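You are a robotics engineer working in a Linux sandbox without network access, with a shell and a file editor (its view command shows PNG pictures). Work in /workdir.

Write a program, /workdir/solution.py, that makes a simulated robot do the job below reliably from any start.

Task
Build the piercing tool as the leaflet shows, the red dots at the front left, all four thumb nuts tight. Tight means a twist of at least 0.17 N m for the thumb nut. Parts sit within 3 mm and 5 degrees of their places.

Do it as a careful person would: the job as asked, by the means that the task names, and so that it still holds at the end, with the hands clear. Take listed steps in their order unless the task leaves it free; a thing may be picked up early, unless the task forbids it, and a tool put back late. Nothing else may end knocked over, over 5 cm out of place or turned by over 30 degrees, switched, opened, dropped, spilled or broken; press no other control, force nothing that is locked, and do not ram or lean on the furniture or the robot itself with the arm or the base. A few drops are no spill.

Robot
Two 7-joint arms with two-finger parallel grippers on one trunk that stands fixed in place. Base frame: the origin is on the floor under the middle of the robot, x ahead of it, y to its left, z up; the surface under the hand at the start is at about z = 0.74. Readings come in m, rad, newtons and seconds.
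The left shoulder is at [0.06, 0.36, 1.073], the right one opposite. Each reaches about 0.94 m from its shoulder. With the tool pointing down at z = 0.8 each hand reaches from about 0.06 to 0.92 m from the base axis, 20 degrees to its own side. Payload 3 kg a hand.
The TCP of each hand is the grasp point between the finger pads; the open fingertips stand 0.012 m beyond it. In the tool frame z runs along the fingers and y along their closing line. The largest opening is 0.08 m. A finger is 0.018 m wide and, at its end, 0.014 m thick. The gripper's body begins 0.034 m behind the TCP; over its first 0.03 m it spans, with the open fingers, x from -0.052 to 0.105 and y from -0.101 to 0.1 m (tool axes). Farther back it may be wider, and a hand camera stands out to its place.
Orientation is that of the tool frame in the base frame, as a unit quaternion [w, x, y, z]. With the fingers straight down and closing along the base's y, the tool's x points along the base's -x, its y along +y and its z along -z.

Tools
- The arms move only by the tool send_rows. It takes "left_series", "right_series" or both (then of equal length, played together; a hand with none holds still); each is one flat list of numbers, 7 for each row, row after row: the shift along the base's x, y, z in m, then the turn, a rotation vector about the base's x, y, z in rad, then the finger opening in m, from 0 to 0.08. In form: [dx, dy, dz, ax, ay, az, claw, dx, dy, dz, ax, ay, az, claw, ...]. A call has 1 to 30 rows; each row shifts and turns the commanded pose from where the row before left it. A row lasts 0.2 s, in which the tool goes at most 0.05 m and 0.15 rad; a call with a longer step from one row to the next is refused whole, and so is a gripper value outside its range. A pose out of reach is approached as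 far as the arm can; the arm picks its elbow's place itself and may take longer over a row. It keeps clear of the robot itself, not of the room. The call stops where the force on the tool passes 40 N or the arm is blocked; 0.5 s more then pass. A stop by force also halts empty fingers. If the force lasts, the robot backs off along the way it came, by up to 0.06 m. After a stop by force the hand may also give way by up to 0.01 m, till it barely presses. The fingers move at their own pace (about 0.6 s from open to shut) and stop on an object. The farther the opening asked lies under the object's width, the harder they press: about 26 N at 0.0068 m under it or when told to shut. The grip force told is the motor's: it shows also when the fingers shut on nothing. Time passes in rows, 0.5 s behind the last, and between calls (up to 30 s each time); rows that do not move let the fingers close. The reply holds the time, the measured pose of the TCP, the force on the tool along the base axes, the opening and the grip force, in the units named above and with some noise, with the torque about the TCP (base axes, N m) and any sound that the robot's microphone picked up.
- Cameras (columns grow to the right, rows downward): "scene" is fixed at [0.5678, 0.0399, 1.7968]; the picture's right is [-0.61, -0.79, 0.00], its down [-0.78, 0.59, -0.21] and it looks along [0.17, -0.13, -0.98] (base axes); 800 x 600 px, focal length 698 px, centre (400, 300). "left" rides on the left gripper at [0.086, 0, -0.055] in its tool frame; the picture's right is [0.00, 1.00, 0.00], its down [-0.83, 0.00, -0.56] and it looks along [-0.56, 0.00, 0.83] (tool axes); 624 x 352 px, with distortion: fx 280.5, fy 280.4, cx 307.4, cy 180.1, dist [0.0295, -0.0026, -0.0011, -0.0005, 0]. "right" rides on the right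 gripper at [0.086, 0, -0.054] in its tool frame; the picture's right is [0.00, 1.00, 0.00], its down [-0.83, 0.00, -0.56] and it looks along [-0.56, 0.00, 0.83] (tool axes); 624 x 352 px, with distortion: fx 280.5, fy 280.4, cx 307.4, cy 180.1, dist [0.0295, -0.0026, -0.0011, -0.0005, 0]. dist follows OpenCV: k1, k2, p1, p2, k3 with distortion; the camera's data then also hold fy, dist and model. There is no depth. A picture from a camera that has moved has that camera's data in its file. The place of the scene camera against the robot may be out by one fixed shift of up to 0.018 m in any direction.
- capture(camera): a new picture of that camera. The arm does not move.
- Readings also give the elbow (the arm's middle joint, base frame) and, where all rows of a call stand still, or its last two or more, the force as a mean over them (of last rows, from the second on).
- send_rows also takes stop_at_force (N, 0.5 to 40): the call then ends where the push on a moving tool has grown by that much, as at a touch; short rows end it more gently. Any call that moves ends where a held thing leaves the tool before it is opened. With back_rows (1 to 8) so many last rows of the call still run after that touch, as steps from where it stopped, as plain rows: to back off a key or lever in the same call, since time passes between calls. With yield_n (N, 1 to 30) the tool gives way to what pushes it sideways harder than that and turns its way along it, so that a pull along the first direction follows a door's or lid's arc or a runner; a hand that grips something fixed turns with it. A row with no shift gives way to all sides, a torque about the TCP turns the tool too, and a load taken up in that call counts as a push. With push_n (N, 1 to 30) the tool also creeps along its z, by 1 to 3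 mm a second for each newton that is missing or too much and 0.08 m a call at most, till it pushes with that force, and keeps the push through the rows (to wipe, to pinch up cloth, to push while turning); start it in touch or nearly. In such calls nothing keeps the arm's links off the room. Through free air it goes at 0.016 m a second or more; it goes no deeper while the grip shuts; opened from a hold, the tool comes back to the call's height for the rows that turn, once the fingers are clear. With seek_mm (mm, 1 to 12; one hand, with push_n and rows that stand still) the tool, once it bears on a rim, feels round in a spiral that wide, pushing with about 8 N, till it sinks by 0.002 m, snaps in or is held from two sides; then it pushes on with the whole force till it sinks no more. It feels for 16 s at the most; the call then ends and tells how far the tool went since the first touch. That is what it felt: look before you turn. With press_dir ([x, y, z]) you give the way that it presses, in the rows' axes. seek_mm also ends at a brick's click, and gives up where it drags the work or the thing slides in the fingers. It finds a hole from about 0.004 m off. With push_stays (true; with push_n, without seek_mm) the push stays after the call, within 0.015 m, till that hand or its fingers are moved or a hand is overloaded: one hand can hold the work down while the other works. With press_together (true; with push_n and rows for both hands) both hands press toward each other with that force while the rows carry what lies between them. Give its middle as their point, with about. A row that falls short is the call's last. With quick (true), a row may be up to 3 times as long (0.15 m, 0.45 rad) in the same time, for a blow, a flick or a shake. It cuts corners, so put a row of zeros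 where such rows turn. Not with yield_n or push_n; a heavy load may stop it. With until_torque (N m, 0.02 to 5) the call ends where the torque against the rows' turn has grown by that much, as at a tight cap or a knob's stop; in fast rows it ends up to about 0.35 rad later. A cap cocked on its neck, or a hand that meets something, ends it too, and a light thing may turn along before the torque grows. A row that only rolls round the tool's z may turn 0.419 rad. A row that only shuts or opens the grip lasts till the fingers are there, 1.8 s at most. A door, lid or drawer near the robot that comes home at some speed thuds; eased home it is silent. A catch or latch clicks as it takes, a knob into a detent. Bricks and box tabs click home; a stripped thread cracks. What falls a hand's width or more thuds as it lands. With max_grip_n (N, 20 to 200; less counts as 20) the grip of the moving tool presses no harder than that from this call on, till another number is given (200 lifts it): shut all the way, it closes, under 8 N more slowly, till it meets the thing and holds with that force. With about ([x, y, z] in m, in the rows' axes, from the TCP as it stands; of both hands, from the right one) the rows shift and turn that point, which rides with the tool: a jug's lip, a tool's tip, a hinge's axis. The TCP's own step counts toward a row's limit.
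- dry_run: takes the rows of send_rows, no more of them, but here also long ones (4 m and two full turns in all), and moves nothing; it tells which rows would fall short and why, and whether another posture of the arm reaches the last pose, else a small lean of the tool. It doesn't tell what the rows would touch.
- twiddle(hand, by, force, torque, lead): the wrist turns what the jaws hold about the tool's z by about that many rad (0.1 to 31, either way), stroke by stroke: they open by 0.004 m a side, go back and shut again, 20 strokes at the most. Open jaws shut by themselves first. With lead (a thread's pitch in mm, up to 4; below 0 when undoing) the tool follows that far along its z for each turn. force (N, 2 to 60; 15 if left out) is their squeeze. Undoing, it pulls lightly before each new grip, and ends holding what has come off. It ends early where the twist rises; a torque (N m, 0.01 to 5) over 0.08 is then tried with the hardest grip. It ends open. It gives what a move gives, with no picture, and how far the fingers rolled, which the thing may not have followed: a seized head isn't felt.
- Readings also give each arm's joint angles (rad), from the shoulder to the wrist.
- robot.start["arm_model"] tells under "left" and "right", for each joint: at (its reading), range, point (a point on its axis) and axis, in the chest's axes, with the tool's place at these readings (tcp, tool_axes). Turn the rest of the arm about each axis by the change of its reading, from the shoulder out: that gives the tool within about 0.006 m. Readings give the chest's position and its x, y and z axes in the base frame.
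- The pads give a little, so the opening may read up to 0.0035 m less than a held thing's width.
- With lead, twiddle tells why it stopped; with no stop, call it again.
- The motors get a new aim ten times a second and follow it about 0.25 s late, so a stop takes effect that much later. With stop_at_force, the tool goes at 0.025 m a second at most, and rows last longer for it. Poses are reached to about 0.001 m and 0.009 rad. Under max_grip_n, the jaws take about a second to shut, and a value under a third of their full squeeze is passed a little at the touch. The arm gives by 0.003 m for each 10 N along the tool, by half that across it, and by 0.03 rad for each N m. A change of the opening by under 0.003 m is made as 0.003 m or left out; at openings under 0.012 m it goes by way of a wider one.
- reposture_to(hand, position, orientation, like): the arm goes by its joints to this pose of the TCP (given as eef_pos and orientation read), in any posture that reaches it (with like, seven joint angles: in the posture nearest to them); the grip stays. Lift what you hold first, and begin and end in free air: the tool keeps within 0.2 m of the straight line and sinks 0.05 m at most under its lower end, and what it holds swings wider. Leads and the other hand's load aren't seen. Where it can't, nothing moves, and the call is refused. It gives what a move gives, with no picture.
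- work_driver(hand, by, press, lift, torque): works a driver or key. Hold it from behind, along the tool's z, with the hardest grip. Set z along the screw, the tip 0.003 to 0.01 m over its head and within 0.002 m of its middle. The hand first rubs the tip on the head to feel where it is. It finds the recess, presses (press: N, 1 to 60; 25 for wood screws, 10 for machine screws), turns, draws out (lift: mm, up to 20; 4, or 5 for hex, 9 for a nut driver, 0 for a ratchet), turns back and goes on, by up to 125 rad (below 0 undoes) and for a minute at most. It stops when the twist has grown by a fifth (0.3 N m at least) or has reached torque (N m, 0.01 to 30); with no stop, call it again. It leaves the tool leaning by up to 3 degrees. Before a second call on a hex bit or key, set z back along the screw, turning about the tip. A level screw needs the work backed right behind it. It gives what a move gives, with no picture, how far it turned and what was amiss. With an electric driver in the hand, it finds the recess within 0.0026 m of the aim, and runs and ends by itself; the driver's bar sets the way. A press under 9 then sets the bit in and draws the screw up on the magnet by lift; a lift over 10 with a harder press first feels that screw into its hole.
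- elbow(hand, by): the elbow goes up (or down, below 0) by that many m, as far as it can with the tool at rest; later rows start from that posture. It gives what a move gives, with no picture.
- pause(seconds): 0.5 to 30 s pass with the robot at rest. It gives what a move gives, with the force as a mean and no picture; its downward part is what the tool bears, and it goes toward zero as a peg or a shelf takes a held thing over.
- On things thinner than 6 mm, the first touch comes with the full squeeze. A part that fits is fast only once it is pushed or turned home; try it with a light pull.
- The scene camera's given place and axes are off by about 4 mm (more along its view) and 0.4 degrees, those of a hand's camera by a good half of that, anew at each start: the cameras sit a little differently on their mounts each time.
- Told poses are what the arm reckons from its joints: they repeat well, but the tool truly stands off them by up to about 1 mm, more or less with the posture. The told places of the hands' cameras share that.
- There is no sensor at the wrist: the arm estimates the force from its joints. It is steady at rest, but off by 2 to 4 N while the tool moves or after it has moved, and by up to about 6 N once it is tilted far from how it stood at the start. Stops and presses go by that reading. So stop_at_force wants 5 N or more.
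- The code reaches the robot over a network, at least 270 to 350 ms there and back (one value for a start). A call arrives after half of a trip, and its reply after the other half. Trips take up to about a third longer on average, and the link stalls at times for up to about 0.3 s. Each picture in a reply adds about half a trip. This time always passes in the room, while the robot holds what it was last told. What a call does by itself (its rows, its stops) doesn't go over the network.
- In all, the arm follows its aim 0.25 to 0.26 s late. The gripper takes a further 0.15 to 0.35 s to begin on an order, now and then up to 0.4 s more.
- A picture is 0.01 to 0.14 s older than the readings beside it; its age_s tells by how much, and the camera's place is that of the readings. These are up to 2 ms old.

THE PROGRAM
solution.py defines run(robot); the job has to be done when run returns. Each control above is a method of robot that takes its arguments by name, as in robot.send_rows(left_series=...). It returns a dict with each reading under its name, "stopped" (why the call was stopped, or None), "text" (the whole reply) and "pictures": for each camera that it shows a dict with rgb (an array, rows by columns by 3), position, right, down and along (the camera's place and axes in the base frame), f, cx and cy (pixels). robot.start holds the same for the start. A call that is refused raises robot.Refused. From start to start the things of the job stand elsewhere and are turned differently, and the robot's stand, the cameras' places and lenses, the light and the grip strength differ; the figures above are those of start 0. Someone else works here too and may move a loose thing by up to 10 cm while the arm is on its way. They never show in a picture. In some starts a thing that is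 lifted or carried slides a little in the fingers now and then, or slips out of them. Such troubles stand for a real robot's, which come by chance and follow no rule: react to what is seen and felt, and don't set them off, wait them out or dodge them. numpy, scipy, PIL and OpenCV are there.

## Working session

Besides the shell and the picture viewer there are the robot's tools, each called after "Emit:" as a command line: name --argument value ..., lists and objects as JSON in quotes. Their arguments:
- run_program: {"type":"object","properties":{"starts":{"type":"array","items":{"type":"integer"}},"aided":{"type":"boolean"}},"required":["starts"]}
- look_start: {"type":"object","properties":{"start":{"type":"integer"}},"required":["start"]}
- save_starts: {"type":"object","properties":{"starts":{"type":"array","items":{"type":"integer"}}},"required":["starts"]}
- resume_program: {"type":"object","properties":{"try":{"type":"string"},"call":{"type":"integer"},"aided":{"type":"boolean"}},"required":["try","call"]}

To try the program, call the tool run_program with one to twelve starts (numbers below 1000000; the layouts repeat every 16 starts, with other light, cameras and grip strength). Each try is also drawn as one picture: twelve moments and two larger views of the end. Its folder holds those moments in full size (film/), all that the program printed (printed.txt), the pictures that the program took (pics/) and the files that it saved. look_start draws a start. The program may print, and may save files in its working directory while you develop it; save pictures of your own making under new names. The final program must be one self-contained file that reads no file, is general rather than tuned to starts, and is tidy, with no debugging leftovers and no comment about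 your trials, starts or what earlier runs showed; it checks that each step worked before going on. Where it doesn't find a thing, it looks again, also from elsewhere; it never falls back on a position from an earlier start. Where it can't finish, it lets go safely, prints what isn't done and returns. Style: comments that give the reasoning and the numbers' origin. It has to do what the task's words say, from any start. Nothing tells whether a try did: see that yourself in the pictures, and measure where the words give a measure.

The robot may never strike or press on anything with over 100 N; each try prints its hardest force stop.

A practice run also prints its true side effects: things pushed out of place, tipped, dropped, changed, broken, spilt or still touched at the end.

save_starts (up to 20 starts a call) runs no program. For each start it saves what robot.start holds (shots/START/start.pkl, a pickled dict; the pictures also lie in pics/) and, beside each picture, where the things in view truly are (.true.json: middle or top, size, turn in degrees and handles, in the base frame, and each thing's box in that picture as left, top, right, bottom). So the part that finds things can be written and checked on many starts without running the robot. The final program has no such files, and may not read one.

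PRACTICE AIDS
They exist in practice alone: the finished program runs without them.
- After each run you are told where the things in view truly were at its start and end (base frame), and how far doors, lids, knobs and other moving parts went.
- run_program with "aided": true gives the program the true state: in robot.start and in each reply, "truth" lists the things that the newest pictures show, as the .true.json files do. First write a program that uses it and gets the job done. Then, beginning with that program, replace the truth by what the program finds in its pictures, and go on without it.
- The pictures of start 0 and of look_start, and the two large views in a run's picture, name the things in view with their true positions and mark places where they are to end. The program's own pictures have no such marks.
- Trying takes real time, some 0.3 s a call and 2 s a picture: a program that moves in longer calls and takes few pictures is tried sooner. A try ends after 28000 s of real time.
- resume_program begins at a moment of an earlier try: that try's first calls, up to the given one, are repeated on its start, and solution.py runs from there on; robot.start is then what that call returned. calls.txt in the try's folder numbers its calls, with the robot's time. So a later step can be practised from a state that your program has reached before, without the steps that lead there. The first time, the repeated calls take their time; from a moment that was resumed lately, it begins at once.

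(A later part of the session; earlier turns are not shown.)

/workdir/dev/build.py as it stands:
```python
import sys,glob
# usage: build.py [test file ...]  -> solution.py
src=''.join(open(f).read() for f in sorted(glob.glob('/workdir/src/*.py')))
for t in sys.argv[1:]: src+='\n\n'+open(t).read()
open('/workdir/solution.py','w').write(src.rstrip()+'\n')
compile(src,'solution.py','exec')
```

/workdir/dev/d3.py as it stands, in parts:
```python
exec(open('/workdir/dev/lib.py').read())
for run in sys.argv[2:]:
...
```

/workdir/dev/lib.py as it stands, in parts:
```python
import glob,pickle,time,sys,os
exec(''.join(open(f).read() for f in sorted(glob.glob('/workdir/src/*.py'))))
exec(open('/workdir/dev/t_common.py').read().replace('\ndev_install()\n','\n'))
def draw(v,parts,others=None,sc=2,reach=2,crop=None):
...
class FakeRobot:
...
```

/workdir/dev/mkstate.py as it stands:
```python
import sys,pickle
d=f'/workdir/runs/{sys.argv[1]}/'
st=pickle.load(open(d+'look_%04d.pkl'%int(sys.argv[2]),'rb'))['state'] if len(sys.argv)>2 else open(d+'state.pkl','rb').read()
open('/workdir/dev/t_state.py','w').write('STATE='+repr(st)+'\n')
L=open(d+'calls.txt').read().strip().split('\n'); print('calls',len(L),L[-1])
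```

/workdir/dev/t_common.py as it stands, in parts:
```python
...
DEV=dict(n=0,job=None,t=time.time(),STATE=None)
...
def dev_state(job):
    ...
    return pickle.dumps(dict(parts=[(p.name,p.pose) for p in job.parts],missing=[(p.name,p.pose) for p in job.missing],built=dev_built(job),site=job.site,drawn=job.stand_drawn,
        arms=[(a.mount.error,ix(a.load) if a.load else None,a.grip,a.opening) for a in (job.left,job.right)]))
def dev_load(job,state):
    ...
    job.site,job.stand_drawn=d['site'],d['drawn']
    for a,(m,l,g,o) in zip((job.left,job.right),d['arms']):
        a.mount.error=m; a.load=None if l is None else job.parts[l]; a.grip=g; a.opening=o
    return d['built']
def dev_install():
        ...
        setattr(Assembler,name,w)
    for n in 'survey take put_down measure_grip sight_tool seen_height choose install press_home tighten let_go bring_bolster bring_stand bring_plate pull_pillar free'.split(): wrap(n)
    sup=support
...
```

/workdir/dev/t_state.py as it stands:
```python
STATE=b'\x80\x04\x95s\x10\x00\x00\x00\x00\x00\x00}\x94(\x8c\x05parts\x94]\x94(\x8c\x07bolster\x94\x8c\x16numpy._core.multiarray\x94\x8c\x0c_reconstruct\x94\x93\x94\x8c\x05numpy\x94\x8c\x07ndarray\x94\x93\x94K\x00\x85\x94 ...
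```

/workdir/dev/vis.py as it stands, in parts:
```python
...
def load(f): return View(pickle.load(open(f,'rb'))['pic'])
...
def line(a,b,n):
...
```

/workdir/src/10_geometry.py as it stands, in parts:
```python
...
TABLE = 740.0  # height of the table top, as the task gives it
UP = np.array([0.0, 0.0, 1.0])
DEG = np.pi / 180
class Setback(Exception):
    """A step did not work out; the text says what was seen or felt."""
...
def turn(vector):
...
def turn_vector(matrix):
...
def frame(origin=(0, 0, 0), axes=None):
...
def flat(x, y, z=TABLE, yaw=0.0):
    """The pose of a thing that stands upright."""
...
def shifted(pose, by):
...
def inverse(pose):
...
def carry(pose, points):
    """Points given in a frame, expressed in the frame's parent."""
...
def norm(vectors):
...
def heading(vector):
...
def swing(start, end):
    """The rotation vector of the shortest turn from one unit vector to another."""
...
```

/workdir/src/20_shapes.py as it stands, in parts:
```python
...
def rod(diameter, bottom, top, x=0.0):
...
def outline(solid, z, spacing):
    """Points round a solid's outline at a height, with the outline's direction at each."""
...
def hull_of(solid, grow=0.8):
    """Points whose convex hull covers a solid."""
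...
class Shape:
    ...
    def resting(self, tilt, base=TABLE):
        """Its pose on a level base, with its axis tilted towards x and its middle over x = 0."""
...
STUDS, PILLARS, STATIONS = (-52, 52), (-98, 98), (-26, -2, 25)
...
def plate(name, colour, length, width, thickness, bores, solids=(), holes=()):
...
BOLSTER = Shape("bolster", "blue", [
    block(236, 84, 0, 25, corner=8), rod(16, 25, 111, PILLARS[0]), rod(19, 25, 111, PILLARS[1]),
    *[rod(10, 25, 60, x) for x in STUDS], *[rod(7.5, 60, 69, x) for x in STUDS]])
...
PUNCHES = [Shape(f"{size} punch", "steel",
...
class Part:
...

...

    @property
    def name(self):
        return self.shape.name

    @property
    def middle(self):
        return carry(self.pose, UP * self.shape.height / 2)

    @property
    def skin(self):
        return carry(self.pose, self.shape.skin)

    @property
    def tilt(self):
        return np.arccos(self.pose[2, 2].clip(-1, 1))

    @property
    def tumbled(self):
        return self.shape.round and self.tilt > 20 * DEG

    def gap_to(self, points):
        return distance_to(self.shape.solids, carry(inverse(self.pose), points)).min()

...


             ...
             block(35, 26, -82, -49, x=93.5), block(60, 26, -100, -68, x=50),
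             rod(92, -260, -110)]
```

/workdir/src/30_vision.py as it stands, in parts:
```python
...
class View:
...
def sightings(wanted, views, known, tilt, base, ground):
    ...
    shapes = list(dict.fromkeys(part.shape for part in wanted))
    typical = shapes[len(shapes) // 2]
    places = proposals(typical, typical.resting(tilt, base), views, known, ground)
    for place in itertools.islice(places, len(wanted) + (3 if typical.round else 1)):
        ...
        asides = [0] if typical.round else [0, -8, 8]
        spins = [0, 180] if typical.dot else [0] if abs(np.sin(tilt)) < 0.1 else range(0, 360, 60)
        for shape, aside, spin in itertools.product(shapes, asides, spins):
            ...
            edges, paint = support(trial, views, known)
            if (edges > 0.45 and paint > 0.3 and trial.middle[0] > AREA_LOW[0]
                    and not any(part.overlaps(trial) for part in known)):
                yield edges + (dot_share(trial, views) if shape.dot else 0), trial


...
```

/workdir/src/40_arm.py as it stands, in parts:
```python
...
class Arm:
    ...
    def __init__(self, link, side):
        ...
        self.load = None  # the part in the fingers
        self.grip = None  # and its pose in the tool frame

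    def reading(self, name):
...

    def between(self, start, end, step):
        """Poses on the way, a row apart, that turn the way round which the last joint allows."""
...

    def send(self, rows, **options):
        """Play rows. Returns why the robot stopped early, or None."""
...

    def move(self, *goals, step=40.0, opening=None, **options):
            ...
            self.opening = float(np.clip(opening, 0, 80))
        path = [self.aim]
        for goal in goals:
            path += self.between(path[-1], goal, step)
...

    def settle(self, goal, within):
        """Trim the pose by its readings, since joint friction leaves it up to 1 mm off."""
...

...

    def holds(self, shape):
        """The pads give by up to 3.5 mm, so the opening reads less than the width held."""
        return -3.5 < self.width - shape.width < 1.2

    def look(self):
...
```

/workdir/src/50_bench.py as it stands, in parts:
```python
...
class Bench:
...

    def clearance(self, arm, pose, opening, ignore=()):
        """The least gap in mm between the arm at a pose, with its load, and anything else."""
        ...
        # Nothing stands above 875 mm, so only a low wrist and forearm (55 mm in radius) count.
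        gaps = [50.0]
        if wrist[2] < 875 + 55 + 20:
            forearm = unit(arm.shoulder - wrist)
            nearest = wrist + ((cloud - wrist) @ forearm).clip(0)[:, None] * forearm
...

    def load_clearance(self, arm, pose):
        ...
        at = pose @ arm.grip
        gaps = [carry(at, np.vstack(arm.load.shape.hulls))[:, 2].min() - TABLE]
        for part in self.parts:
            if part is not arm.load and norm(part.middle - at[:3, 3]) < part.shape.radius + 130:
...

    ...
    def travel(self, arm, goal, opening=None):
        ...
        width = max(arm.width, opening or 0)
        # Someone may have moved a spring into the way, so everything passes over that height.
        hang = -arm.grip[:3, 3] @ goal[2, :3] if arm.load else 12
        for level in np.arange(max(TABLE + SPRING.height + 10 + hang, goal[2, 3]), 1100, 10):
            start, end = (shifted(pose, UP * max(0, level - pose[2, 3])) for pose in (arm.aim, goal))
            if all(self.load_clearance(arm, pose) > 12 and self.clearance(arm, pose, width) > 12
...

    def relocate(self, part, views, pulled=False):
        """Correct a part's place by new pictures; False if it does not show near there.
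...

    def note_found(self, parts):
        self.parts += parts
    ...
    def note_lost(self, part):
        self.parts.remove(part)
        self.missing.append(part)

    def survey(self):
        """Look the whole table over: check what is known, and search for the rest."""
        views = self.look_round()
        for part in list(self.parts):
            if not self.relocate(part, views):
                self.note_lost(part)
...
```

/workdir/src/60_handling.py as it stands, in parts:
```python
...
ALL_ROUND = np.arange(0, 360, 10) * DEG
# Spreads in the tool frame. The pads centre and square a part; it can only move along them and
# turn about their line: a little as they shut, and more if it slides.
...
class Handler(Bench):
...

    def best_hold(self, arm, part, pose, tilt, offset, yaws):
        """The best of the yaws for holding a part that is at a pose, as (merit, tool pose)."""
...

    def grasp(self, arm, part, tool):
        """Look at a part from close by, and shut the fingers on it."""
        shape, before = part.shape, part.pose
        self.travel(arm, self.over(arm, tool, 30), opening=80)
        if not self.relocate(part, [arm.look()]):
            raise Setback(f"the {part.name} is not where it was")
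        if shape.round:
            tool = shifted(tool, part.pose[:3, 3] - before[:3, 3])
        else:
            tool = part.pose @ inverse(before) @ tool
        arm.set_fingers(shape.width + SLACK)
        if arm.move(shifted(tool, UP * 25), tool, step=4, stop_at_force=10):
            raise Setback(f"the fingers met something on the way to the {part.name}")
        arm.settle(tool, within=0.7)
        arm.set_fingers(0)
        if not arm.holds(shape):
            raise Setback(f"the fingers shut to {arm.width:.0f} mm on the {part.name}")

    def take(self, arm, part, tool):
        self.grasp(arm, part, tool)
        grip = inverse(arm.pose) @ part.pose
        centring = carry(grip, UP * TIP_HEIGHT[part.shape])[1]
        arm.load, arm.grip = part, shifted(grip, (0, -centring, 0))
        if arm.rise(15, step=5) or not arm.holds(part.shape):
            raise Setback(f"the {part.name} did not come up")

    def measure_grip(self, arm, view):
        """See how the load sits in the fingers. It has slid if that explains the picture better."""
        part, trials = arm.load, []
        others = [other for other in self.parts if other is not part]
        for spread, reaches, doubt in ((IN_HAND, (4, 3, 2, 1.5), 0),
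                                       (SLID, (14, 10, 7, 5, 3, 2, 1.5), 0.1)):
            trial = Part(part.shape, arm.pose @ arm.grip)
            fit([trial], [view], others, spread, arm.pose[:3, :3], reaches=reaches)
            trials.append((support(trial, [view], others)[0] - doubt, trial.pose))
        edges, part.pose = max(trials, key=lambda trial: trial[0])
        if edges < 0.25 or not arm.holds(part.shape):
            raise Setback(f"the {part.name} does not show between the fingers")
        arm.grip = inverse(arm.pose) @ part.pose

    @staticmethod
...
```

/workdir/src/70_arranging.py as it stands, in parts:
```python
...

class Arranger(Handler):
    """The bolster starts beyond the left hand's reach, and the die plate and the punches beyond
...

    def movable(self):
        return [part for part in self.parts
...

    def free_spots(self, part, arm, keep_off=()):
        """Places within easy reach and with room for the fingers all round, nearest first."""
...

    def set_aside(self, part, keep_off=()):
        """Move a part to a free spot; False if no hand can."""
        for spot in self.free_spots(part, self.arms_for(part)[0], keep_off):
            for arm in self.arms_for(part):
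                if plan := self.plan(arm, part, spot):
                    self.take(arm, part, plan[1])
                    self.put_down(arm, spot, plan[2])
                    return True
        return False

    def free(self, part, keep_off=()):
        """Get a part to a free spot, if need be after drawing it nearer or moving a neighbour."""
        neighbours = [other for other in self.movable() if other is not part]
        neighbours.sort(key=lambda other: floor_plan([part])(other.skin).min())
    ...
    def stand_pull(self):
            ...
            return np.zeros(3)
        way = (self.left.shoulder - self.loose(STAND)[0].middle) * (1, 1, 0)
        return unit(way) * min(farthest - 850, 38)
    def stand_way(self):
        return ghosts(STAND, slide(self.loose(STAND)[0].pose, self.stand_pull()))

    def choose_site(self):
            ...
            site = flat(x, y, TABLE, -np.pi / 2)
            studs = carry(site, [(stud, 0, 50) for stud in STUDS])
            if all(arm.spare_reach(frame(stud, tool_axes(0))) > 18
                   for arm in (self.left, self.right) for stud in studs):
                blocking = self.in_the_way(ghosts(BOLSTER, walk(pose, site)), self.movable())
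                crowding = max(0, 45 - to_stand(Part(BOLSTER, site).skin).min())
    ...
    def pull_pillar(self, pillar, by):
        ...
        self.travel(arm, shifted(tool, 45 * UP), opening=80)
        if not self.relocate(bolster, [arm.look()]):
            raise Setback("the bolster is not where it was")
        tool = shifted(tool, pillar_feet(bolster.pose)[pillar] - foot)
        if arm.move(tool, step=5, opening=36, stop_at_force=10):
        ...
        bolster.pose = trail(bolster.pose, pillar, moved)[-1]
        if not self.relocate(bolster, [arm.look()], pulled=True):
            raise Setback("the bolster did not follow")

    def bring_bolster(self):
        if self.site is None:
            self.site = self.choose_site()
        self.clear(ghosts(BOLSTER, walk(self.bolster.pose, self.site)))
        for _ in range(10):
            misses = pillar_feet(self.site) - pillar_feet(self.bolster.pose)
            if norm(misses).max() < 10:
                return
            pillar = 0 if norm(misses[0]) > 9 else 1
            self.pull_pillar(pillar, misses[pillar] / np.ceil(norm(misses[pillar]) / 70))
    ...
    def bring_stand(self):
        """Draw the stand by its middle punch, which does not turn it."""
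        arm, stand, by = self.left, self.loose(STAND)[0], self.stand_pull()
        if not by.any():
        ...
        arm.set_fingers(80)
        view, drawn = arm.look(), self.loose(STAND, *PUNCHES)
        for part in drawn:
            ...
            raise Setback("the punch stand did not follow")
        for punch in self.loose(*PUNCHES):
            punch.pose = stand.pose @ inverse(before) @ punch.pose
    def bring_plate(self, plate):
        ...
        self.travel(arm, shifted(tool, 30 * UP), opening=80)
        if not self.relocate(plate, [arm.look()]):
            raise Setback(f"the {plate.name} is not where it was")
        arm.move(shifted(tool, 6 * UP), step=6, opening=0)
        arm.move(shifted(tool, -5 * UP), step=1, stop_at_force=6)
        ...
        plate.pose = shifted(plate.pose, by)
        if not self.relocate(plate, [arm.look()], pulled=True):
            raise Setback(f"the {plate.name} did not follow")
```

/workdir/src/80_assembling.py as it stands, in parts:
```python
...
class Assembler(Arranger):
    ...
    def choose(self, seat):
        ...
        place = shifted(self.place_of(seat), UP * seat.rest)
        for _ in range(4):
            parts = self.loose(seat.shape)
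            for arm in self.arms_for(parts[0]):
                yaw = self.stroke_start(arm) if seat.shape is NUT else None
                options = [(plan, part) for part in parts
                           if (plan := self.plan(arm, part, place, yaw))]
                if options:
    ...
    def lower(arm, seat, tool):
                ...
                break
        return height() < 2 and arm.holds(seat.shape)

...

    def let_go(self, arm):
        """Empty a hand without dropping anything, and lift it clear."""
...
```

```bash
cd /workdir && cat > dev/ed.py <<'E'
def sub(fn,a,b):
    fn='/workdir/src/'+fn if not fn.startswith(('/','dev')) else fn
    s=open(fn).read(); assert s.count(a)==1,(fn,a[:60],s.count(a)); open(fn,'w').write(s.replace(a,b))
def between(fn,a,b,new):
    """replace from marker a up to (not including) marker b; b None = end"""
    fn='/workdir/src/'+fn if not fn.startswith(('/','dev')) else fn
    s=open(fn).read(); assert s.count(a)==1,(fn,a,s.count(a)); i=s.index(a); j=len(s) if b is None else s.index(b,i+1)
    open(fn,'w').write(s[:i]+new+s[j:])
S,V,A,B,H,R,G,M='20_shapes.py 30_vision.py 40_arm.py 50_bench.py 60_handling.py 65_righting.py 70_arranging.py 80_assembling.py'.split()
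E
python3 - <<'E'
exec(open('/workdir/dev/ed.py').read())
# ---- shapes
between(S,'''    @property
    def tumbled(self):''','''    def gap_to(''','''    @property
    def tumbled(self):
        return self.shape.round and self.tilt > 20 * DEG

    @property
    def bed(self):
        """A level frame under its middle, with x along it (if it is round: to its top end)."""
        lengthwise = self.pose[:3, 2 if self.shape.round else 0]
        return flat(*self.middle[:2], self.skin[:, 2].min(), heading(lengthwise))

    def settle(self):
        """Take it to have dropped onto the table, into the nearest of its resting poses."""
        tilt = min(self.shape.tilts, key=lambda tilt: abs(tilt - self.tilt))
        self.pose = self.bed @ self.shape.resting(tilt, TABLE - self.bed[2, 3])

    def span(self, tool):
        """Its size along a tool's closing line."""
        return self.shape.height if abs(tool[:3, 1] @ self.pose[:3, 2]) > 0.7 else self.shape.width

''')
sub(S,'''             rod(92, -260, -110)]
''','''             rod(92, -260, -110)]
HAND_CORNERS = np.vstack([hull_of(solid, grow=0) for solid in HAND_BODY])
''')
# ---- vision
sub(V,'''            if (edges > 0.45 and paint > 0.3 and trial.middle[0] > AREA_LOW[0]
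                    and not any(part.overlaps(trial) for part in known)):
''','''            # A lying part shows mostly its flanks, whose edges are faint.
            if (edges > (0.33 if lying else 0.45) and paint > 0.3 and trial.middle[0] > AREA_LOW[0]
                    and not any(part.overlaps(trial) for part in known)):
''')
sub(V,'''    typical = shapes[len(shapes) // 2]
''','''    typical, lying = shapes[len(shapes) // 2], np.sin(tilt) > 0.1
''')
sub(V,'''[0] if abs(np.sin(tilt)) < 0.1 else range(0, 360, 60)''','''range(0, 360, 60) if lying else [0]''')
# ---- arm
sub(A,'''        self.grip = None  # and its pose in the tool frame
''','''        self.grip = None  # its pose in the tool frame
        self.level = None  # the axes, in the tool frame, that were level when it was taken
        self.start_joints = self.reading("joint angles").tolist()
''')
between(A,'''    def between(self''','''    def send(''','''    def between(self, start, end, step, spin=0.13):
        """Poses on the way, a row apart, that turn the way round which the last joint allows."""
        (lean0, yaw0, _), (lean1, yaw1, _) = self.posture(start), self.posture(end)
        shift = end[:3, 3] - start[:3, 3]
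        angle = np.hypot(yaw1 - yaw0, norm(lean1 - lean0))
        count = int(np.ceil(max(norm(shift) / step, angle / spin, 1e-6)))
        return [frame(start[:3, 3] + k * shift,
                      turn(lean0 + k * (lean1 - lean0)) @ tool_axes(yaw0 + k * (yaw1 - yaw0)))
                for k in np.arange(1, count + 1) / count]

    def path(self, goals, *steps):
        poses = [self.aim]
        for goal in goals:
            poses += self.between(poses[-1], goal, *steps)
        return poses

    def rows(self, poses):
        return [[*(b[:3, 3] - a[:3, 3]) / 1000, *turn_vector(b[:3, :3] @ a[:3, :3].T),
                 self.opening / 1000] for a, b in zip(poses, poses[1:])]

    def can_follow(self, *goals):
        """Ask the robot, since a strongly tilted hand brings joints to their limits."""
        series = {f"{self.side}_series": np.ravel(self.rows(self.path(goals, 400, 0.7))).tolist()}
        return "every row is in reach" in self.link.call("dry_run", **series)["text"]

    def relax(self):
        """Bring the elbow back to its usual place; the hand has to be in free air."""
        self.link.call("reposture_to", hand=self.side, like=self.start_joints,
                       position=self.reading("eef_pos").tolist(),
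                       orientation=self.reading("orientation").tolist())
        self.aim = self.pose

''')
between(A,'''        path = [self.aim]
''','''    def settle(''','''        path = self.path(goals, step)
        for first in range(0, len(path) - 1, 30):
            piece = path[first:first + 31]
            self.aim = piece[-1]
            if stopped := self.send(self.rows(piece), **options):
                return stopped
        return None

''')
sub(A,'''    def holds(self, shape):
        """The pads give by up to 3.5 mm, so the opening reads less than the width held."""
        return -3.5 < self.width - shape.width < 1.2
''','''    def holds(self, span):
        """The pads give by up to 3.5 mm, so the opening reads less than the width held."""
        return -3.5 < self.width - span < 1.2

    @property
    def loaded(self):
        """Whether the load is still between the fingers."""
        return self.holds(Part(self.load.shape, self.grip).span(np.eye(4)))
''')
# ---- bench
sub(B,'''        gaps = [50.0]
        if wrist[2] < 875 + 55 + 20:
''','''        gaps = [min(carry(pose, HAND_CORNERS)[:, 2].min(), wrist[2] - 55) - TABLE]
        if wrist[2] < 875 + 55 + 20:
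''')
sub(B,'''        gaps = [carry(at, np.vstack(arm.load.shape.hulls))[:, 2].min() - TABLE]
''','''        # Someone may have moved a low part into the way; most are 14 mm high or less.
        gaps = [carry(at, np.vstack(arm.load.shape.hulls))[:, 2].min() - TABLE - 14]
''')
sub(B,'''        # Someone may have moved a spring into the way, so everything passes over that height.
        hang = -arm.grip[:3, 3] @ goal[2, :3] if arm.load else 12
        for level in np.arange(max(TABLE + SPRING.height + 10 + hang, goal[2, 3]), 1100, 10):
''','''        # An empty hand would pass over a spring that someone has moved. A load is kept low, where
        # a fall does it less harm.
        lowest = goal[2, 3] if arm.load else max(goal[2, 3], TABLE + SPRING.height + 22)
        for level in np.arange(lowest, 1100, 10):
''')
between(B,'''    def relocate(''','''    def note_found(''','''    def relocate(self, part, views, roughly=False):
        """Correct a part's place by new pictures; False if it does not show near there.

        A thing that was pulled or has rolled is known only roughly: to 10 mm and 15 degrees.
        """
        others, bed = [other for other in self.parts if other is not part], part.bed
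        trials = [Part(part.shape, bed @ flat(0, 0, 0, spin * DEG) @ inverse(bed) @ part.pose)
                  for spin in ((0, -6, 6, -12, 12, -18, 18) if roughly else (0,))]
        for trial in trials:
            fit([trial], views, others, reaches=(16, 12) * roughly + (8, 5, 3, 2, 1.5))
        (edges, paint), trial = max(((support(trial, views, others), trial) for trial in trials),
                                    key=lambda entry: entry[0])
        # Dark parts in the hand's shadow have faint edges, and steel mirrors other colours.
        if edges > (0.2 if part.shape.round else 0.4) and edges + paint / 2 > 0.5:
            part.pose = trial.pose
            return True
        return False

    def find_bolster(self, views):
        """Its many edges also show how the cameras sit, which the small parts then need."""
        rest = BOLSTER.resting(0)
        for place in itertools.islice(proposals(BOLSTER, rest, views, []), 3):
            trial = Part(self.bolster.shape, place @ rest)
            errors = [mount.error for mount in self.mounts]
            fit([trial], views, mounts=self.mounts, reaches=(12, 9, 6, 4, 3, 2))
            if support(trial, views)[0] > 0.45:
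                self.bolster.pose = trial.pose
                return self.note_found([self.bolster])
            for mount, error in zip(self.mounts, errors):
                mount.error = error
        raise Setback("the bolster is not to be seen")

''')
between(B,'''    def survey(self):''',None,'''    def rests(self, wanted):
        """How and on what the wanted parts may be resting: as laid out, or as they fell."""
        shape = wanted[0].shape
        rests = [(0, STAND_FLOOR, stand) for stand in self.loose(STAND) if shape in PUNCHES]
        last_seen = [part.middle for part in wanted if part.pose is not None]
        if not last_seen:
            return rests or [(0, TABLE, None)]
        bases = [(TABLE, None)] + [
            (TABLE + part.shape.top, part) for part in self.parts
            if not part.shape.round and floor_plan([part])(np.array(last_seen)).min() < 40]
        return rests + [(tilt, *base) for base in bases for tilt in shape.tilts]

    def take_stock(self, views):
        """Check what is known, and search for the rest."""
        for part in list(self.parts):
            # Seen from all round, an upright part bears out 0.65 of its edges or more.
            if not self.relocate(part, views) or (
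                    part.shape.round and support(part, views, self.parts)[0] < 0.55):
                self.note_lost(part)
        if self.bolster in self.missing:
            self.find_bolster(views)
        for kind in KINDS:
            if wanted := [part for part in self.missing if part.shape in kind]:
                self.note_found(search(wanted, views, self.parts, self.rests(wanted)))
        fit(self.parts, views, mounts=self.mounts, reaches=(3, 2, 1.5, 1.5))

    def survey(self):
        """Look the table over, and again from other places while something is missing."""
        for _ in range(3):
            self.take_stock(self.look_round())
            if not self.missing:
                return
        print("not to be seen: " + ", ".join(part.name for part in self.missing))
''')
sub(B,'''        self.parts.remove(part)
        self.missing.append(part)
''','''        self.parts.remove(part)
        self.missing.append(part)

    def check(self, arm, part, roughly=False):
        """Look at a part from where the hand is, and correct its place."""
        if not self.relocate(part, [arm.look()], roughly):
            raise Setback(f"the {part.name} does not show where it should be")
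''')
# ---- handling
between(H,'''# Spreads in the tool frame.''','''    def best_hold(''','''# Spreads for a fit along the level, closing and upright axes of a grip. The pads centre and square
# a part, and the table set its height. It can slide down, and a plate can also swivel.
IN_HAND = np.array([1, 0.15, 0.3, 0.005, 0.02, 0.005])
SUNK = np.array([1e-3, 1e-3, 5, 1e-5, 1e-5, 1e-5])
SWIVELLED = np.array([4, 0.15, 4, 0.005, 0.15, 0.005])


class Handler(Bench):
    """Taking parts up and putting them down."""

    ROOM = 22.0  # kept free round a part for a finger, with a margin

    def __init__(self, robot):
        super().__init__(robot)
        self.reserved = []  # where things are to go, so that nothing is put down there

    def arms_for(self, part):
        """The arms, first the one on the side where the part's kind is laid out."""
        on_left = part.shape.round and part.shape is not NUT
        return [self.left, self.right] if on_left else [self.right, self.left]

    def free_spots(self, part, arm, keep_off=()):
        """Places within easy reach and with room for the fingers all round, nearest first."""
        to_parts = floor_plan([other for other in self.parts if other is not part])
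        to_area = floor_plan([*self.reserved, *keep_off])
        spots = area_grid(10, TABLE).reshape(-1, 3)
        # An upright hand reaches 800 mm from its shoulder; the table begins at x = 540.
        spots = spots[(norm((spots - arm.shoulder)[:, :2]) < 765)
                      & (spots[:, 1] > AREA_LOW[1] + 90) & (spots[:, 1] < AREA_HIGH[1] - 90)]
        body = rod(part.shape.height + 10, 0, 0) if part.tumbled else part.shape.solids[0]
        rim, options = outline(body, 0, 8)[0], []
        for spin in [0] if part.shape.round else np.arange(-90, 91, 30) * DEG:
            yaw = heading(part.pose[:3, 0]) + spin
            points = spots[:, None] + carry(flat(0, 0, 0, yaw), rim)
            room = np.minimum(to_parts(points), to_area(points) - 4).min(1)
            cost = norm(spots - part.middle) + 60 * abs(spin) + 8 * (36 - room).clip(0)
            good = (room > self.ROOM + 2) & (points[..., 0].min(1) > 575)
            options += [(c, spot, yaw) for c, spot in zip(cost[good], spots[good])]
        chosen = []
        for _, spot, yaw in sorted(options, key=lambda option: option[0]):
            if all(norm(spot - other[:3, 3]) > 25 for other in chosen):
                chosen.append(flat(*spot, yaw))
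                yield chosen[-1]

''')
between(H,'''    def grasp(''',None,'''    def grasp(self, arm, part, tool):
        """Look at a part from close by, and shut the fingers on it."""
        before, span = part.pose, part.span(tool)
        self.travel(arm, self.over(arm, tool, 50 if part.tumbled else 30), opening=80)
        self.check(arm, part, roughly=part.tumbled)
        if part.shape.round and np.sin(part.tilt) < 0.1:
            tool = shifted(tool, part.pose[:3, 3] - before[:3, 3])
        else:
            tool = part.pose @ inverse(before) @ tool
        arm.set_fingers(span + SLACK)
        if arm.move(shifted(tool, UP * 25), tool, step=4, stop_at_force=10):
            raise Setback(f"the fingers met something on the way to the {part.name}")
        arm.settle(tool, within=0.7)
        arm.set_fingers(0)
        if not arm.holds(span):
            raise Setback(f"the fingers shut to {arm.width:.0f} mm on the {part.name}")

    def take(self, arm, part, tool):
        self.grasp(arm, part, tool)
        grip, closing = inverse(arm.pose) @ part.pose, arm.pose[:3, 1]
        held = carry(grip, UP * (part.shape.height / 2 if part.tumbled else TIP_HEIGHT[part.shape]))
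        arm.load, arm.grip = part, shifted(grip, (0, -held[1], 0))  # the pads have centred it
        arm.level = arm.pose[:3, :3].T @ np.column_stack([np.cross(closing, UP), closing, UP])
        if arm.rise(15, step=5) or not arm.loaded:
            raise Setback(f"the {part.name} did not come up")

    def measure_grip(self, arm, view):
        """See how the load sits in the fingers."""
        part, far = arm.load, (12, 8, 5, 3, 2, 1.5)
        part.pose, axes = arm.pose @ arm.grip, arm.pose[:3, :3] @ arm.level
        if part.shape.round:
            # One view cannot tell a small part's sinking from a shift, so it takes a clear case.
            sunk = Part(part.shape, part.pose)
            fit([sunk], [view], [p for p in self.parts if p is not part], SUNK, reaches=far)
            if sunk.middle[2] < part.middle[2] - 1.5:
                part.pose = sunk.pose
            fit([part], [view], self.parts, IN_HAND, axes, reaches=(4, 3, 2, 1.5))
        else:
            fit([part], [view], self.parts, SWIVELLED, axes, reaches=far)
        if support(part, [view], self.parts)[0] > 0.15:
            arm.grip = inverse(arm.pose) @ part.pose
        if not arm.loaded:
            raise Setback(f"the {part.name} has slipped out")

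    @staticmethod
    def tool_for(arm, place, tool):
        """The tool pose, near the given one, that brings the load onto a place."""
        spin = heading((inverse(place) @ tool @ arm.grip)[:3, 0]) if arm.load.shape.round else 0
        return place @ flat(0, 0, 0, spin) @ inverse(arm.grip)

    def put_down(self, arm, place, tool):
        part = arm.load
        self.travel(arm, shifted(self.tool_for(arm, place, tool), UP * 12))
        self.measure_grip(arm, arm.look())
        tool = self.tool_for(arm, place, tool)
        arm.move(shifted(tool, UP * 5), shifted(tool, UP * -1.5), step=2, stop_at_force=6)
        part.pose = arm.pose @ arm.grip
        part.settle()
        self.release(arm)
        self.check(arm, part, roughly=part.tumbled)

    @staticmethod
    def release(arm):
        arm.set_fingers(arm.width + SLACK)
        arm.load = None
        arm.rise(25)

    def fits(self, arm, part, tool):
        """Whether an arm gets to a pose, with room to open the fingers that hold a part."""
        return (min(arm.spare_reach(tool), arm.spare_reach(shifted(tool, 60 * UP))) > 7
                and self.clearance(arm, tool, part.span(tool) + SLACK, [part]) > 1.5)

    def let_go(self, arm):
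        """Empty a hand without dropping anything, and lift it clear."""
        arm.aim, part = arm.pose, arm.load
        if part:
            part.pose = arm.pose @ arm.grip
        if part and arm.loaded:
            arm.rise(max(15, 900 - arm.aim[2, 3]), step=4, stop_at_force=20)
            part.settle()
            back = inverse(part.bed)
            tool = self.tool_for(arm, part.pose, arm.pose)
            for spot in self.free_spots(part, arm):
                for spin in ALL_ROUND[::3] if part.shape.round else [0]:
                    move = spot @ flat(0, 0, 0, spin) @ back
                    if self.fits(arm, part, move @ tool):
                        return self.put_down(arm, move @ part.pose, move @ tool)
            raise Setback(f"there is no room to put the {part.name} down")
        if part:
            arm.load = None
            self.note_lost(part)
        arm.set_fingers(arm.width + SLACK)
        arm.rise(max(0, 900 - arm.aim[2, 3]))


''')
open('/workdir/src/'+R,'w').write('''# ---------------------------------------------------------------- setting fallen parts up

class Way(NamedTuple):
    """A way to take a fallen part and put it down. The poses refer to the part's bed."""
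    taking: np.ndarray  # of the tool
    placing: np.ndarray  # of the tool
    place: np.ndarray  # of the part


def headroom(tool):
    """How far the hand is above z = 0, where its roughly known body counts 2 mm less."""
    fingertips = carry(tool, [(-9, 0, 12), (9, 0, 12)])
    return min(fingertips[:, 2].min(), carry(tool, HAND_CORNERS)[:, 2].min() - 2)


def ways_up(shape, tilt):
    """Ways, best first, to turn a lying part up by swinging the hand about its closing line.

    Close to the table the hand has only some 80 degrees of swing. So the part may be let go
    askew, by up to 0.4 of the angle at which it would tip over. An upturned nut takes two swings.
    """
    lying, goal = shape.resting(tilt, 0), 90 * DEG if tilt > 135 * DEG else 0
    tipping = np.arctan2(2 * shape.solids[-1, 3], shape.height)
    axis = carry(lying, np.outer(np.arange(2 * shape.solids[0, 2] - shape.top, shape.top), UP))
    ways = []
    for yaw, lean in itertools.product((0, np.pi), np.arange(12, 55, 4) * DEG):
        options = []
        for x, z in itertools.product(range(-8, 34, 2), (1.5, 3, 6, 10)):
            taking = grip_axes_over(np.array([x, 0, z]), yaw, lean * np.cos(yaw))
            local = carry(inverse(taking), axis)
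            pinched = ((abs(local[:, 0]) < 9) & (abs(local[:, 2] - 3) < 9)).sum()
            for askew in (0, 0.2, 0.4) if pinched > 4 and shape not in PUNCHES else [0] * (pinched > 4):
                place = shape.resting(goal + askew * tipping, 0)
                placing = place @ inverse(lying) @ taking
                room = min(headroom(taking), headroom(placing))
                steepest = max(lean, np.arccos(-placing[2, 2]))
                merit = min(pinched, 10) / 2 + min(room, 4) - 4 * askew - 6 * steepest
                options += [(merit, Way(taking, placing, place))] * int(room > 1.2)
        ways += sorted(options, key=lambda option: -option[0])[:1]
    return [way for _, way in sorted(ways, key=lambda option: -option[0])]


def ways_aside(shape, tilt):
    """Ways to move a lying part as it lies: gripped across, or by its ends beside an obstacle."""
    lying, ways = shape.resting(tilt, 0), []
    body = carry(lying, shape.solids[0, :3])
    holds = [(yaw, (body[0], 0)) for yaw in (0, 180)]
    if abs(np.cos(tilt)) < 0.2:
        holds += [(yaw, (0, y)) for y in (0, -5, 5) for yaw in (90, -90)]
    for lean, (yaw, point) in itertools.product((0, 15, 28, -15), holds):
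        tool = grip_axes_over(np.append(point, max(2, body[2] - 7)), yaw * DEG, lean * DEG)
        ways.append(Way(tool, tool, lying))
    return ways


class Righter(Handler):
    """A round part that slips out of the fingers mostly falls over."""

    def takings(self, part, bed, ways):
        """(arm, way, tool pose) for each of the ways that is open while a part lies on a bed."""
        upturned, two_ended = part.tilt > 135 * DEG, len(part.shape.solids) == 1
        spins = ALL_ROUND[::3] if upturned else (0, np.pi) if two_ended else (0,)
        for arm, way, spin in itertools.product(self.arms_for(part), ways, spins):
            tool = bed @ flat(0, 0, 0, spin) @ way.taking
            if self.fits(arm, part, tool, Part(part.shape, way.place).span(way.placing)):
                yield arm, way, tool

    def move_fallen(self, part, ways, keep_off, suits=lambda bed: True):
        """Take a fallen part in one of the ways to a bed that suits; False if that cannot be."""
        for arm, way, taking in itertools.islice(self.takings(part, part.bed, ways), 8):
            beds = (spot @ flat(0, 0, 0, spin) for spot in self.free_spots(part, arm, keep_off)
                    for spin in ALL_ROUND[::2])
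            span = part.span(taking)
            beds = (bed for bed in itertools.islice(beds, 700)
                    if self.fits(arm, part, bed @ way.placing, span) and suits(bed))
            for bed in itertools.islice(beds, 6):
                placing = bed @ way.placing
                if arm.can_follow(*(shifted(tool, UP * height) for tool in (taking, placing)
                                    for height in (70, 0, 70))):
                    self.take(arm, part, taking)
                    # Either end of a plain sleeve may have become its top.
                    place = bed @ way.place
                    if (placing @ arm.grip)[:3, 2] @ place[:3, 2] < 0:
                        arm.grip = arm.grip @ frame(UP * part.shape.height, turn((np.pi, 0, 0)))
                    self.put_down(arm, place, placing)
                    self.park(arm)
                    arm.relax()
                    return True
        return False

    def set_up(self, part, keep_off):
        """Turn a fallen part up, or else lay it where there is room for that."""
        up = ways_up(part.shape, part.tilt)
        return self.move_fallen(part, up, keep_off) or self.move_fallen(
            part, ways_aside(part.shape, part.tilt), keep_off,
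            suits=lambda bed: any(self.takings(part, bed, up[:3])))


''')
sub(H,'''    def fits(self, arm, part, tool):
        """Whether an arm gets to a pose, with room to open the fingers that hold a part."""
        return (min(arm.spare_reach(tool), arm.spare_reach(shifted(tool, 60 * UP))) > 7
                and self.clearance(arm, tool, part.span(tool) + SLACK, [part]) > 1.5)
''','''    def fits(self, arm, part, tool, span):
        """Whether an arm gets to a pose, with room to open the fingers that hold a part."""
        return (min(arm.spare_reach(tool), arm.spare_reach(shifted(tool, 60 * UP))) > 7
                and self.clearance(arm, tool, span + SLACK, [part]) > 1.5)
''')
sub(H,'''if self.fits(arm, part, move @ tool):''','''if self.fits(arm, part, move @ tool, arm.width):''')
# ---- arranging
between(G,'''class Arranger(Handler):''','''    def movable(''','''class Arranger(Righter):
    """The bolster starts beyond the left hand's reach, and the die plate and the punches beyond
    the reach of an upright hand. They are drawn nearer, after their way has been cleared."""

    def __init__(self, robot):
        super().__init__(robot)
        self.site = None
        self.stand_drawn = False

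''')
between(G,'''    def free_spots(''','''    def free(''','''    def set_aside(self, part, keep_off=()):
        """Move a part to a free spot; False if no hand can."""
        if part.tumbled:
            return self.set_up(part, keep_off)
        for spot in itertools.islice(self.free_spots(part, self.arms_for(part)[0], keep_off), 12):
            for arm in self.arms_for(part):
                if plan := self.plan(arm, part, spot):
                    self.take(arm, part, plan[1])
                    self.put_down(arm, spot, plan[2])
                    return True
        return False

''')
sub(G,'''        return ghosts(STAND, slide(self.loose(STAND)[0].pose, self.stand_pull()))
''','''        return ghosts(STAND, slide(self.needed(STAND)[0].pose, self.stand_pull()))

    def handy(self, site, spare):
        """Whether both hands, held upright, get over both studs with so many mm to spare."""
        return all(arm.spare_reach(frame(stud, tool_axes(0))) > spare
                   for stud in carry(site, [(x, 0, 50) for x in STUDS])
                   for arm in (self.left, self.right))
''')
sub(G,'''            studs = carry(site, [(stud, 0, 50) for stud in STUDS])
            if all(arm.spare_reach(frame(stud, tool_axes(0))) > 18
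                   for arm in (self.left, self.right) for stud in studs):
''','''            if self.handy(site, 18):
''')
sub(G,'''        if not self.relocate(bolster, [arm.look()]):
            raise Setback("the bolster is not where it was")
''','''        self.check(arm, bolster)
''')
sub(G,'''        if not self.relocate(bolster, [arm.look()], pulled=True):
            raise Setback("the bolster did not follow")
''','''        self.check(arm, bolster, roughly=True)
''')
sub(G,'''            self.site = self.choose_site()
''','''            self.site = self.choose_site()
            self.reserved = [Part(BOLSTER, self.site), *self.stand_way()]
''')
sub(G,'''            if norm(misses).max() < 10:
''','''            if norm(misses).max() < (16 if self.handy(self.bolster.pose, 14) else 8):
''')
sub(G,'''norm(misses[0]) > 9 else 1''','''norm(misses[0]) > min(12, norm(misses[1])) else 1''')
sub(G,'''self.left, self.loose(STAND)[0], self.stand_pull()''','''self.left, self.needed(STAND)[0], self.stand_pull()''')
sub(G,'''        way = (self.left.shoulder - self.loose(STAND)[0].middle)''','''        way = (self.left.shoulder - self.needed(STAND)[0].middle)''')
between(G,'''        view, drawn = arm.look()''','''        for punch in self.loose(*PUNCHES):''','''        before, stand.pose = stand.pose, shifted(stand.pose, by)
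        self.check(arm, stand, roughly=True)
''')
sub(G,'''        if not self.relocate(plate, [arm.look()]):
            raise Setback(f"the {plate.name} is not where it was")
''','''        self.check(arm, plate)
''')
sub(G,'''        if not self.relocate(plate, [arm.look()], pulled=True):
            raise Setback(f"the {plate.name} did not follow")
''','''        self.check(arm, plate, roughly=True)
''')
sub(B,'''    def clearance(self''','''    def needed(self, shape):
        if not self.loose(shape):
            raise Setback(f"the {shape.name} has not been found")
        return self.loose(shape)

    def clearance(self''')
# ---- assembling
sub(M,'''        for _ in range(4):
            parts = self.loose(seat.shape)
''','''        for _ in range(7):
            parts = sorted(self.needed(seat.shape), key=lambda part: part.tilt)
''')
sub(M,'''                           if (plan := self.plan(arm, part, place, yaw))]''','''                           if not part.tumbled and (plan := self.plan(arm, part, place, yaw))]''')
sub(M,'''arm.holds(seat.shape)''','''arm.loaded''')
between(M,'''    def let_go(''',None,'''    def recover(self):
        for arm in (self.left, self.right):
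            self.let_go(arm)
        for arm in (self.left, self.right):
            self.park(arm)
            arm.relax()

    def attempt(self, step, *arguments):
        """Do a step; after a setback, let go, look the table over anew and try again."""
        for again in range(8):
            try:
                if again:
                    self.recover()
                if again or not self.parts:
                    self.survey()
                return step(*arguments)
            except Setback as setback:
                print(f"setback: {setback}")
        raise Setback("eight attempts have failed")


def run(robot):
    job, to_do = Assembler(robot), list(SEATS)
    try:
        job.attempt(job.bring_bolster)
        job.attempt(job.bring_stand)
        for seat in SEATS:
            job.attempt(job.install, seat)
            if seat.shape in BUTTONS:
                job.attempt(job.press_home, seat)
            if seat.shape is NUT:
                job.attempt(job.tighten, seat)
            to_do.remove(seat)
            print(f"in place: {seat.name}")
    except Setback as setback:
        print(f"{setback}; not done: " + ", ".join(seat.name for seat in to_do))
    try:
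        job.recover()
    except Setback as setback:
        print(f"while drawing back: {setback}")
''')
E
python3 - <<'E'
exec(open('/workdir/dev/ed.py').read())
sub('dev/t_common.py',"a.grip,a.opening) for","a.grip,a.opening,a.level) for")
sub('dev/t_common.py',"for a,(m,l,g,o) in zip((job.left,job.right),d['arms']):\n        a.mount.error=m;","if job.site is not None: job.reserved=[Part(BOLSTER,job.site)]\n    for a,(m,l,g,o,*lv) in zip((job.left,job.right),d['arms']):\n        a.level=lv[0] if lv else np.eye(3); a.start_joints=[0.152,0.031,0.108,2.224,-0.005,0.887,0.262] if a is job.left else [0.248,-0.145,0.094,2.197,0.016,1.091,0.333]; a.mount.error=m;")
sub('dev/t_common.py',"pull_pillar free'","pull_pillar free set_up move_fallen'")
exec(open('/workdir/dev/lib.py').read())
print([k for k in FakeRobot().start if 'joint' in k])
for sh in [BUTTONS[0],BUTTONS[2],SPACER,SPRING,NUT,PUNCHES[0],PUNCHES[2]]:
    for t in sh.tilts[1:]:
        t0=time.time(); W=ways_up(sh,t); print(sh.name,round(t/DEG),len(W),round(time.time()-t0,1),'s')
        for w in W[:5]:
            L=lambda T: round(np.arcsin(-T[2,0])/DEG*-1)
            print('   pick',L(w.taking),w.taking[[0,2],3].round(1),round(headroom(w.taking),1),'place',L(w.placing),round(headroom(w.placing),1),'part',round(np.arccos(w.place[2,2])/DEG))
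E
```

```text
['left_joint angles', 'right_joint angles']Traceback (most recent call last):
  File "<stdin>", line 9, in <module>
  File "<string>", line 1216, in ways_up
TypeError: can't multiply sequence by non-int of type 'numpy.bool'
```

```bash
cd /workdir && python3 - <<'E'
exec(open('/workdir/dev/ed.py').read())
between(R,'''def ways_up(''','''def ways_aside(''','''def ways_up(shape, tilt):
    """Ways, best first, to turn a lying part up by swinging the hand about its closing line.

    Close to the table the hand has only some 80 degrees of swing. So a squat part may be let go
    askew, by up to 0.4 of the angle at which it would tip over. An upturned nut takes two swings.
    """
    lying, goal = shape.resting(tilt, 0), 90 * DEG if tilt > 135 * DEG else 0
    tipping = np.arctan2(2 * shape.solids[-1, 3], shape.height)
    places = [(share, shape.resting(goal + share * tipping, 0))
              for share in ([0] if shape in PUNCHES else [0, 0.2, 0.4])]
    axis = carry(lying, np.outer(np.arange(2 * shape.solids[0, 2] - shape.top, shape.top), UP))
    ways = []
    for yaw, lean in itertools.product((0, np.pi), np.arange(12, 55, 4) * DEG):
        options = []
        for x, z in itertools.product(range(-8, 34, 2), (1.5, 3, 6, 10)):
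            taking = grip_axes_over(np.array([x, 0, z]), yaw, lean * np.cos(yaw))
            # So many mm of the body's axis lie between the pads.
            pinched = (abs(carry(inverse(taking), axis) - 3 * UP) < 9).all(1).sum()
            for share, place in places if pinched > 4 else ():
                placing = place @ inverse(lying) @ taking
                if (room := min(headroom(taking), headroom(placing))) > 1.2:
                    steepest = max(lean, np.arccos(-placing[2, 2]))
                    merit = min(pinched, 10) / 2 + min(room, 4) - 4 * share - 6 * steepest
                    options.append((merit, Way(taking, placing, place)))
        ways += sorted(options, key=lambda option: -option[0])[:1]
    return [way for _, way in sorted(ways, key=lambda option: -option[0])]


''')
exec(open('/workdir/dev/lib.py').read())
for sh in [BUTTONS[0],BUTTONS[2],SPACER,SPRING,NUT,PUNCHES[0],PUNCHES[2]]:
    for t in sh.tilts[1:]:
        t0=time.time(); W=ways_up(sh,t); print(sh.name,round(t/DEG),len(W),round(time.time()-t0,1),'s')
        for w in W[:5]:
            L=lambda T: round(np.arcsin(T[2,0])/DEG)
            print('   pick',L(w.taking),w.taking[[0,2],3].round(1),round(headroom(w.taking),1),'place',L(w.placing),round(headroom(w.placing),1),'part',round(np.arccos(w.place[2,2])/DEG))
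E
```

```text
small die button 90 7 0.1 s
   pick -28 [ 4.  17.8] 3.0 place 50 3.8 part 12
   pick -24 [ 6.  17.6] 3.0 place 54 3.0 part 12
   pick 48 [ 4.  16.2] 1.5 place -30 3.2 part 12
   pick 52 [10.  17.5] 2.2 place -32 3.7 part 6
   pick -20 [10.  15.9] 1.5 place 58 1.9 part 12
large die button 90 10 0.1 s
   pick -28 [ 4.  20.8] 6.0 place 46 5.4 part 16
   pick 44 [ 4.  17.9] 3.0 place -30 4.5 part 16
   pick -24 [ 4.  20.6] 6.0 place 50 5.6 part 16
   pick 48 [ 4.  17.7] 3.0 place -26 4.7 part 16
   pick -20 [ 6.  20.4] 6.0 place 54 4.8 part 16
spacer 90 11 0.1 s
   pick -24 [ 6.  17.6] 3.0 place 43 3.0 part 23
   pick -28 [ 6.  17.8] 3.0 place 39 3.0 part 23
   pick -20 [ 6.  17.4] 3.0 place 47 3.0 part 23
   pick 40 [ 6. 18.] 3.0 place -27 3.2 part 23
   pick -16 [ 6. 17.] 3.0 place 51 3.1 part 23
die spring 90 13 0.2 s
   pick 44 [22.  20.9] 6.0 place -46 4.7 part 0
   pick 48 [14.  20.7] 6.0 place -42 4.6 part 0
   pick 40 [30. 21.] 6.0 place -50 5.0 part 0
   pick 52 [ 6.  20.5] 5.2 place -38 4.8 part 0
   pick 36 [26. 21.] 6.0 place -49 4.9 part 5
thumb nut 50 17 0.1 s
   pick 16 [ 2. 20.] 6.0 place -15 4.3 part 19
   pick -16 [ 2. 20.] 6.0 place 15 4.3 part 19
   pick 20 [ 4.  20.4] 6.0 place -21 3.9 part 9
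   pick -20 [ 4.  20.4] 6.0 place 21 3.9 part 9
   pick 12 [ 4.  19.6] 6.0 place -19 4.7 part 19
thumb nut 90 9 0.1 s
   pick -24 [ 8.  20.6] 6.0 place 47 5.1 part 19
   pick -28 [ 8.  20.8] 6.0 place 43 5.0 part 19
   pick -20 [ 8.  20.4] 6.0 place 51 5.2 part 19
   pick 44 [ 6.  20.9] 6.0 place -27 3.2 part 19
   pick 48 [ 6.  20.7] 6.0 place -23 3.4 part 19
thumb nut 180 9 0.1 s
   pick 44 [ 2.  17.9] 3.0 place -27 4.6 part 109
   pick 48 [ 2.  17.7] 3.0 place -23 4.8 part 109
   pick 40 [ 4. 18.] 3.0 place -31 3.6 part 109
   pick 52 [ 4.  17.5] 2.2 place -29 4.2 part 99
   pick -28 [ 0.  17.8] 3.0 place 43 2.6 part 109
small punch 84 10 0.1 s
   pick 40 [24. 18.] 3.0 place -44 8.9 part 0
   pick 44 [22.  17.9] 3.0 place -40 14.9 part 0
   pick 48 [24.  17.7] 3.0 place -36 25.1 part 0
   pick -28 [22.  17.8] 3.0 place 56 30.8 part 0
   pick -24 [20.  17.6] 3.0 place 60 24.2 part 0
large punch 84 11 0.1 s
   pick 40 [22. 18.] 3.0 place -44 6.6 part 0
   pick 44 [22.  17.9] 3.0 place -40 14.7 part 0
   pick 48 [22.  17.7] 3.0 place -36 22.8 part 0
   pick -28 [20.  20.8] 6.0 place 56 28.8 part 0
   pick 52 [24.  20.5] 5.2 place -32 33.5 part 0
```

```bash
cd /workdir && python3 - <<'E'
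exec(open('/workdir/dev/ed.py').read())
sub(R,'''    place: np.ndarray  # of the part
''','''    place: np.ndarray  # of the part
    span: float  # between the pads
''')
sub(R,'''    lying, goal = shape.resting(tilt, 0), 90 * DEG if tilt > 135 * DEG else 0
    tipping = np.arctan2(2 * shape.solids[-1, 3], shape.height)
''','''    lying, goal = shape.resting(tilt, 0), 0
    tipping = np.arctan2(2 * shape.solids[-1, 3], shape.height)
    if tilt > 135 * DEG:
        goal, tipping = 90 * DEG, 25 * DEG  # onto the nut's rim, which is 10 mm wide
''')
sub(R,'''Way(taking, placing, place)))''','''Way(taking, placing, place, shape.width)))''')
sub(R,'''Way(tool, tool, lying))''','''Way(tool, tool, lying, Part(shape, lying).span(tool)))''')
sub(R,'''Part(part.shape, way.place).span(way.placing)''','''way.span''')
sub(R,'''            span = part.span(taking)
''','')
sub(R,'''bed @ way.placing, span)''','''bed @ way.placing, way.span)''')
E
cat > dev/t_right.py <<'E'
def run(robot):
    job=Assembler(robot); dev_load(job,STATE); job.reserved=[]
    def stand_all():
        for _ in range(30):
            lying=[p for p in job.parts if p.tumbled]
            if not lying: return
            p=lying[0]; print('set up',p.name,round(p.tilt/DEG),p.middle.round(),'call',DEV['n'])
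            job.free(p); print('  now',round(p.tilt/DEG),p.middle.round())
    job.survey()
    try: job.attempt(stand_all)
    except Setback as e: print(e)
    job.recover()
    open('state.pkl','wb').write(dev_state(job))
E
for r in 48 50 55 61; do tail -n 1 runs/034_start$r/calls.txt | cut -c1-150; done; python3 dev/mkstate.py 034_start55; python3 dev/build.py dev/t_common.py dev/t_state.py dev/t_right.py
```

```text
234 463.1 s send_rows
230 453.9 s send_rows
227 442.1 s send_rows
269 539.6 s send_rows
calls 227 227 442.1 s send_rows
```

```bash
cd /workdir && python3 - <<'E'
st={t:open(f'runs/034_start{r}/state.pkl','rb').read() for r,t in ((48,463.1),(50,453.9),(55,442.1),(61,539.6))}
open('dev/t_state4.py','w').write('STATES='+repr(st)+'\n')
s=open('dev/t_right.py').read().replace("dev_load(job,STATE)","dev_load(job,STATES[min(STATES,key=lambda t:abs(t-robot.start['time_s']))])")
open('dev/t_right.py','w').write(s)
E
python3 dev/build.py dev/t_common.py dev/t_state4.py dev/t_right.py
```

```text
(no output)
```

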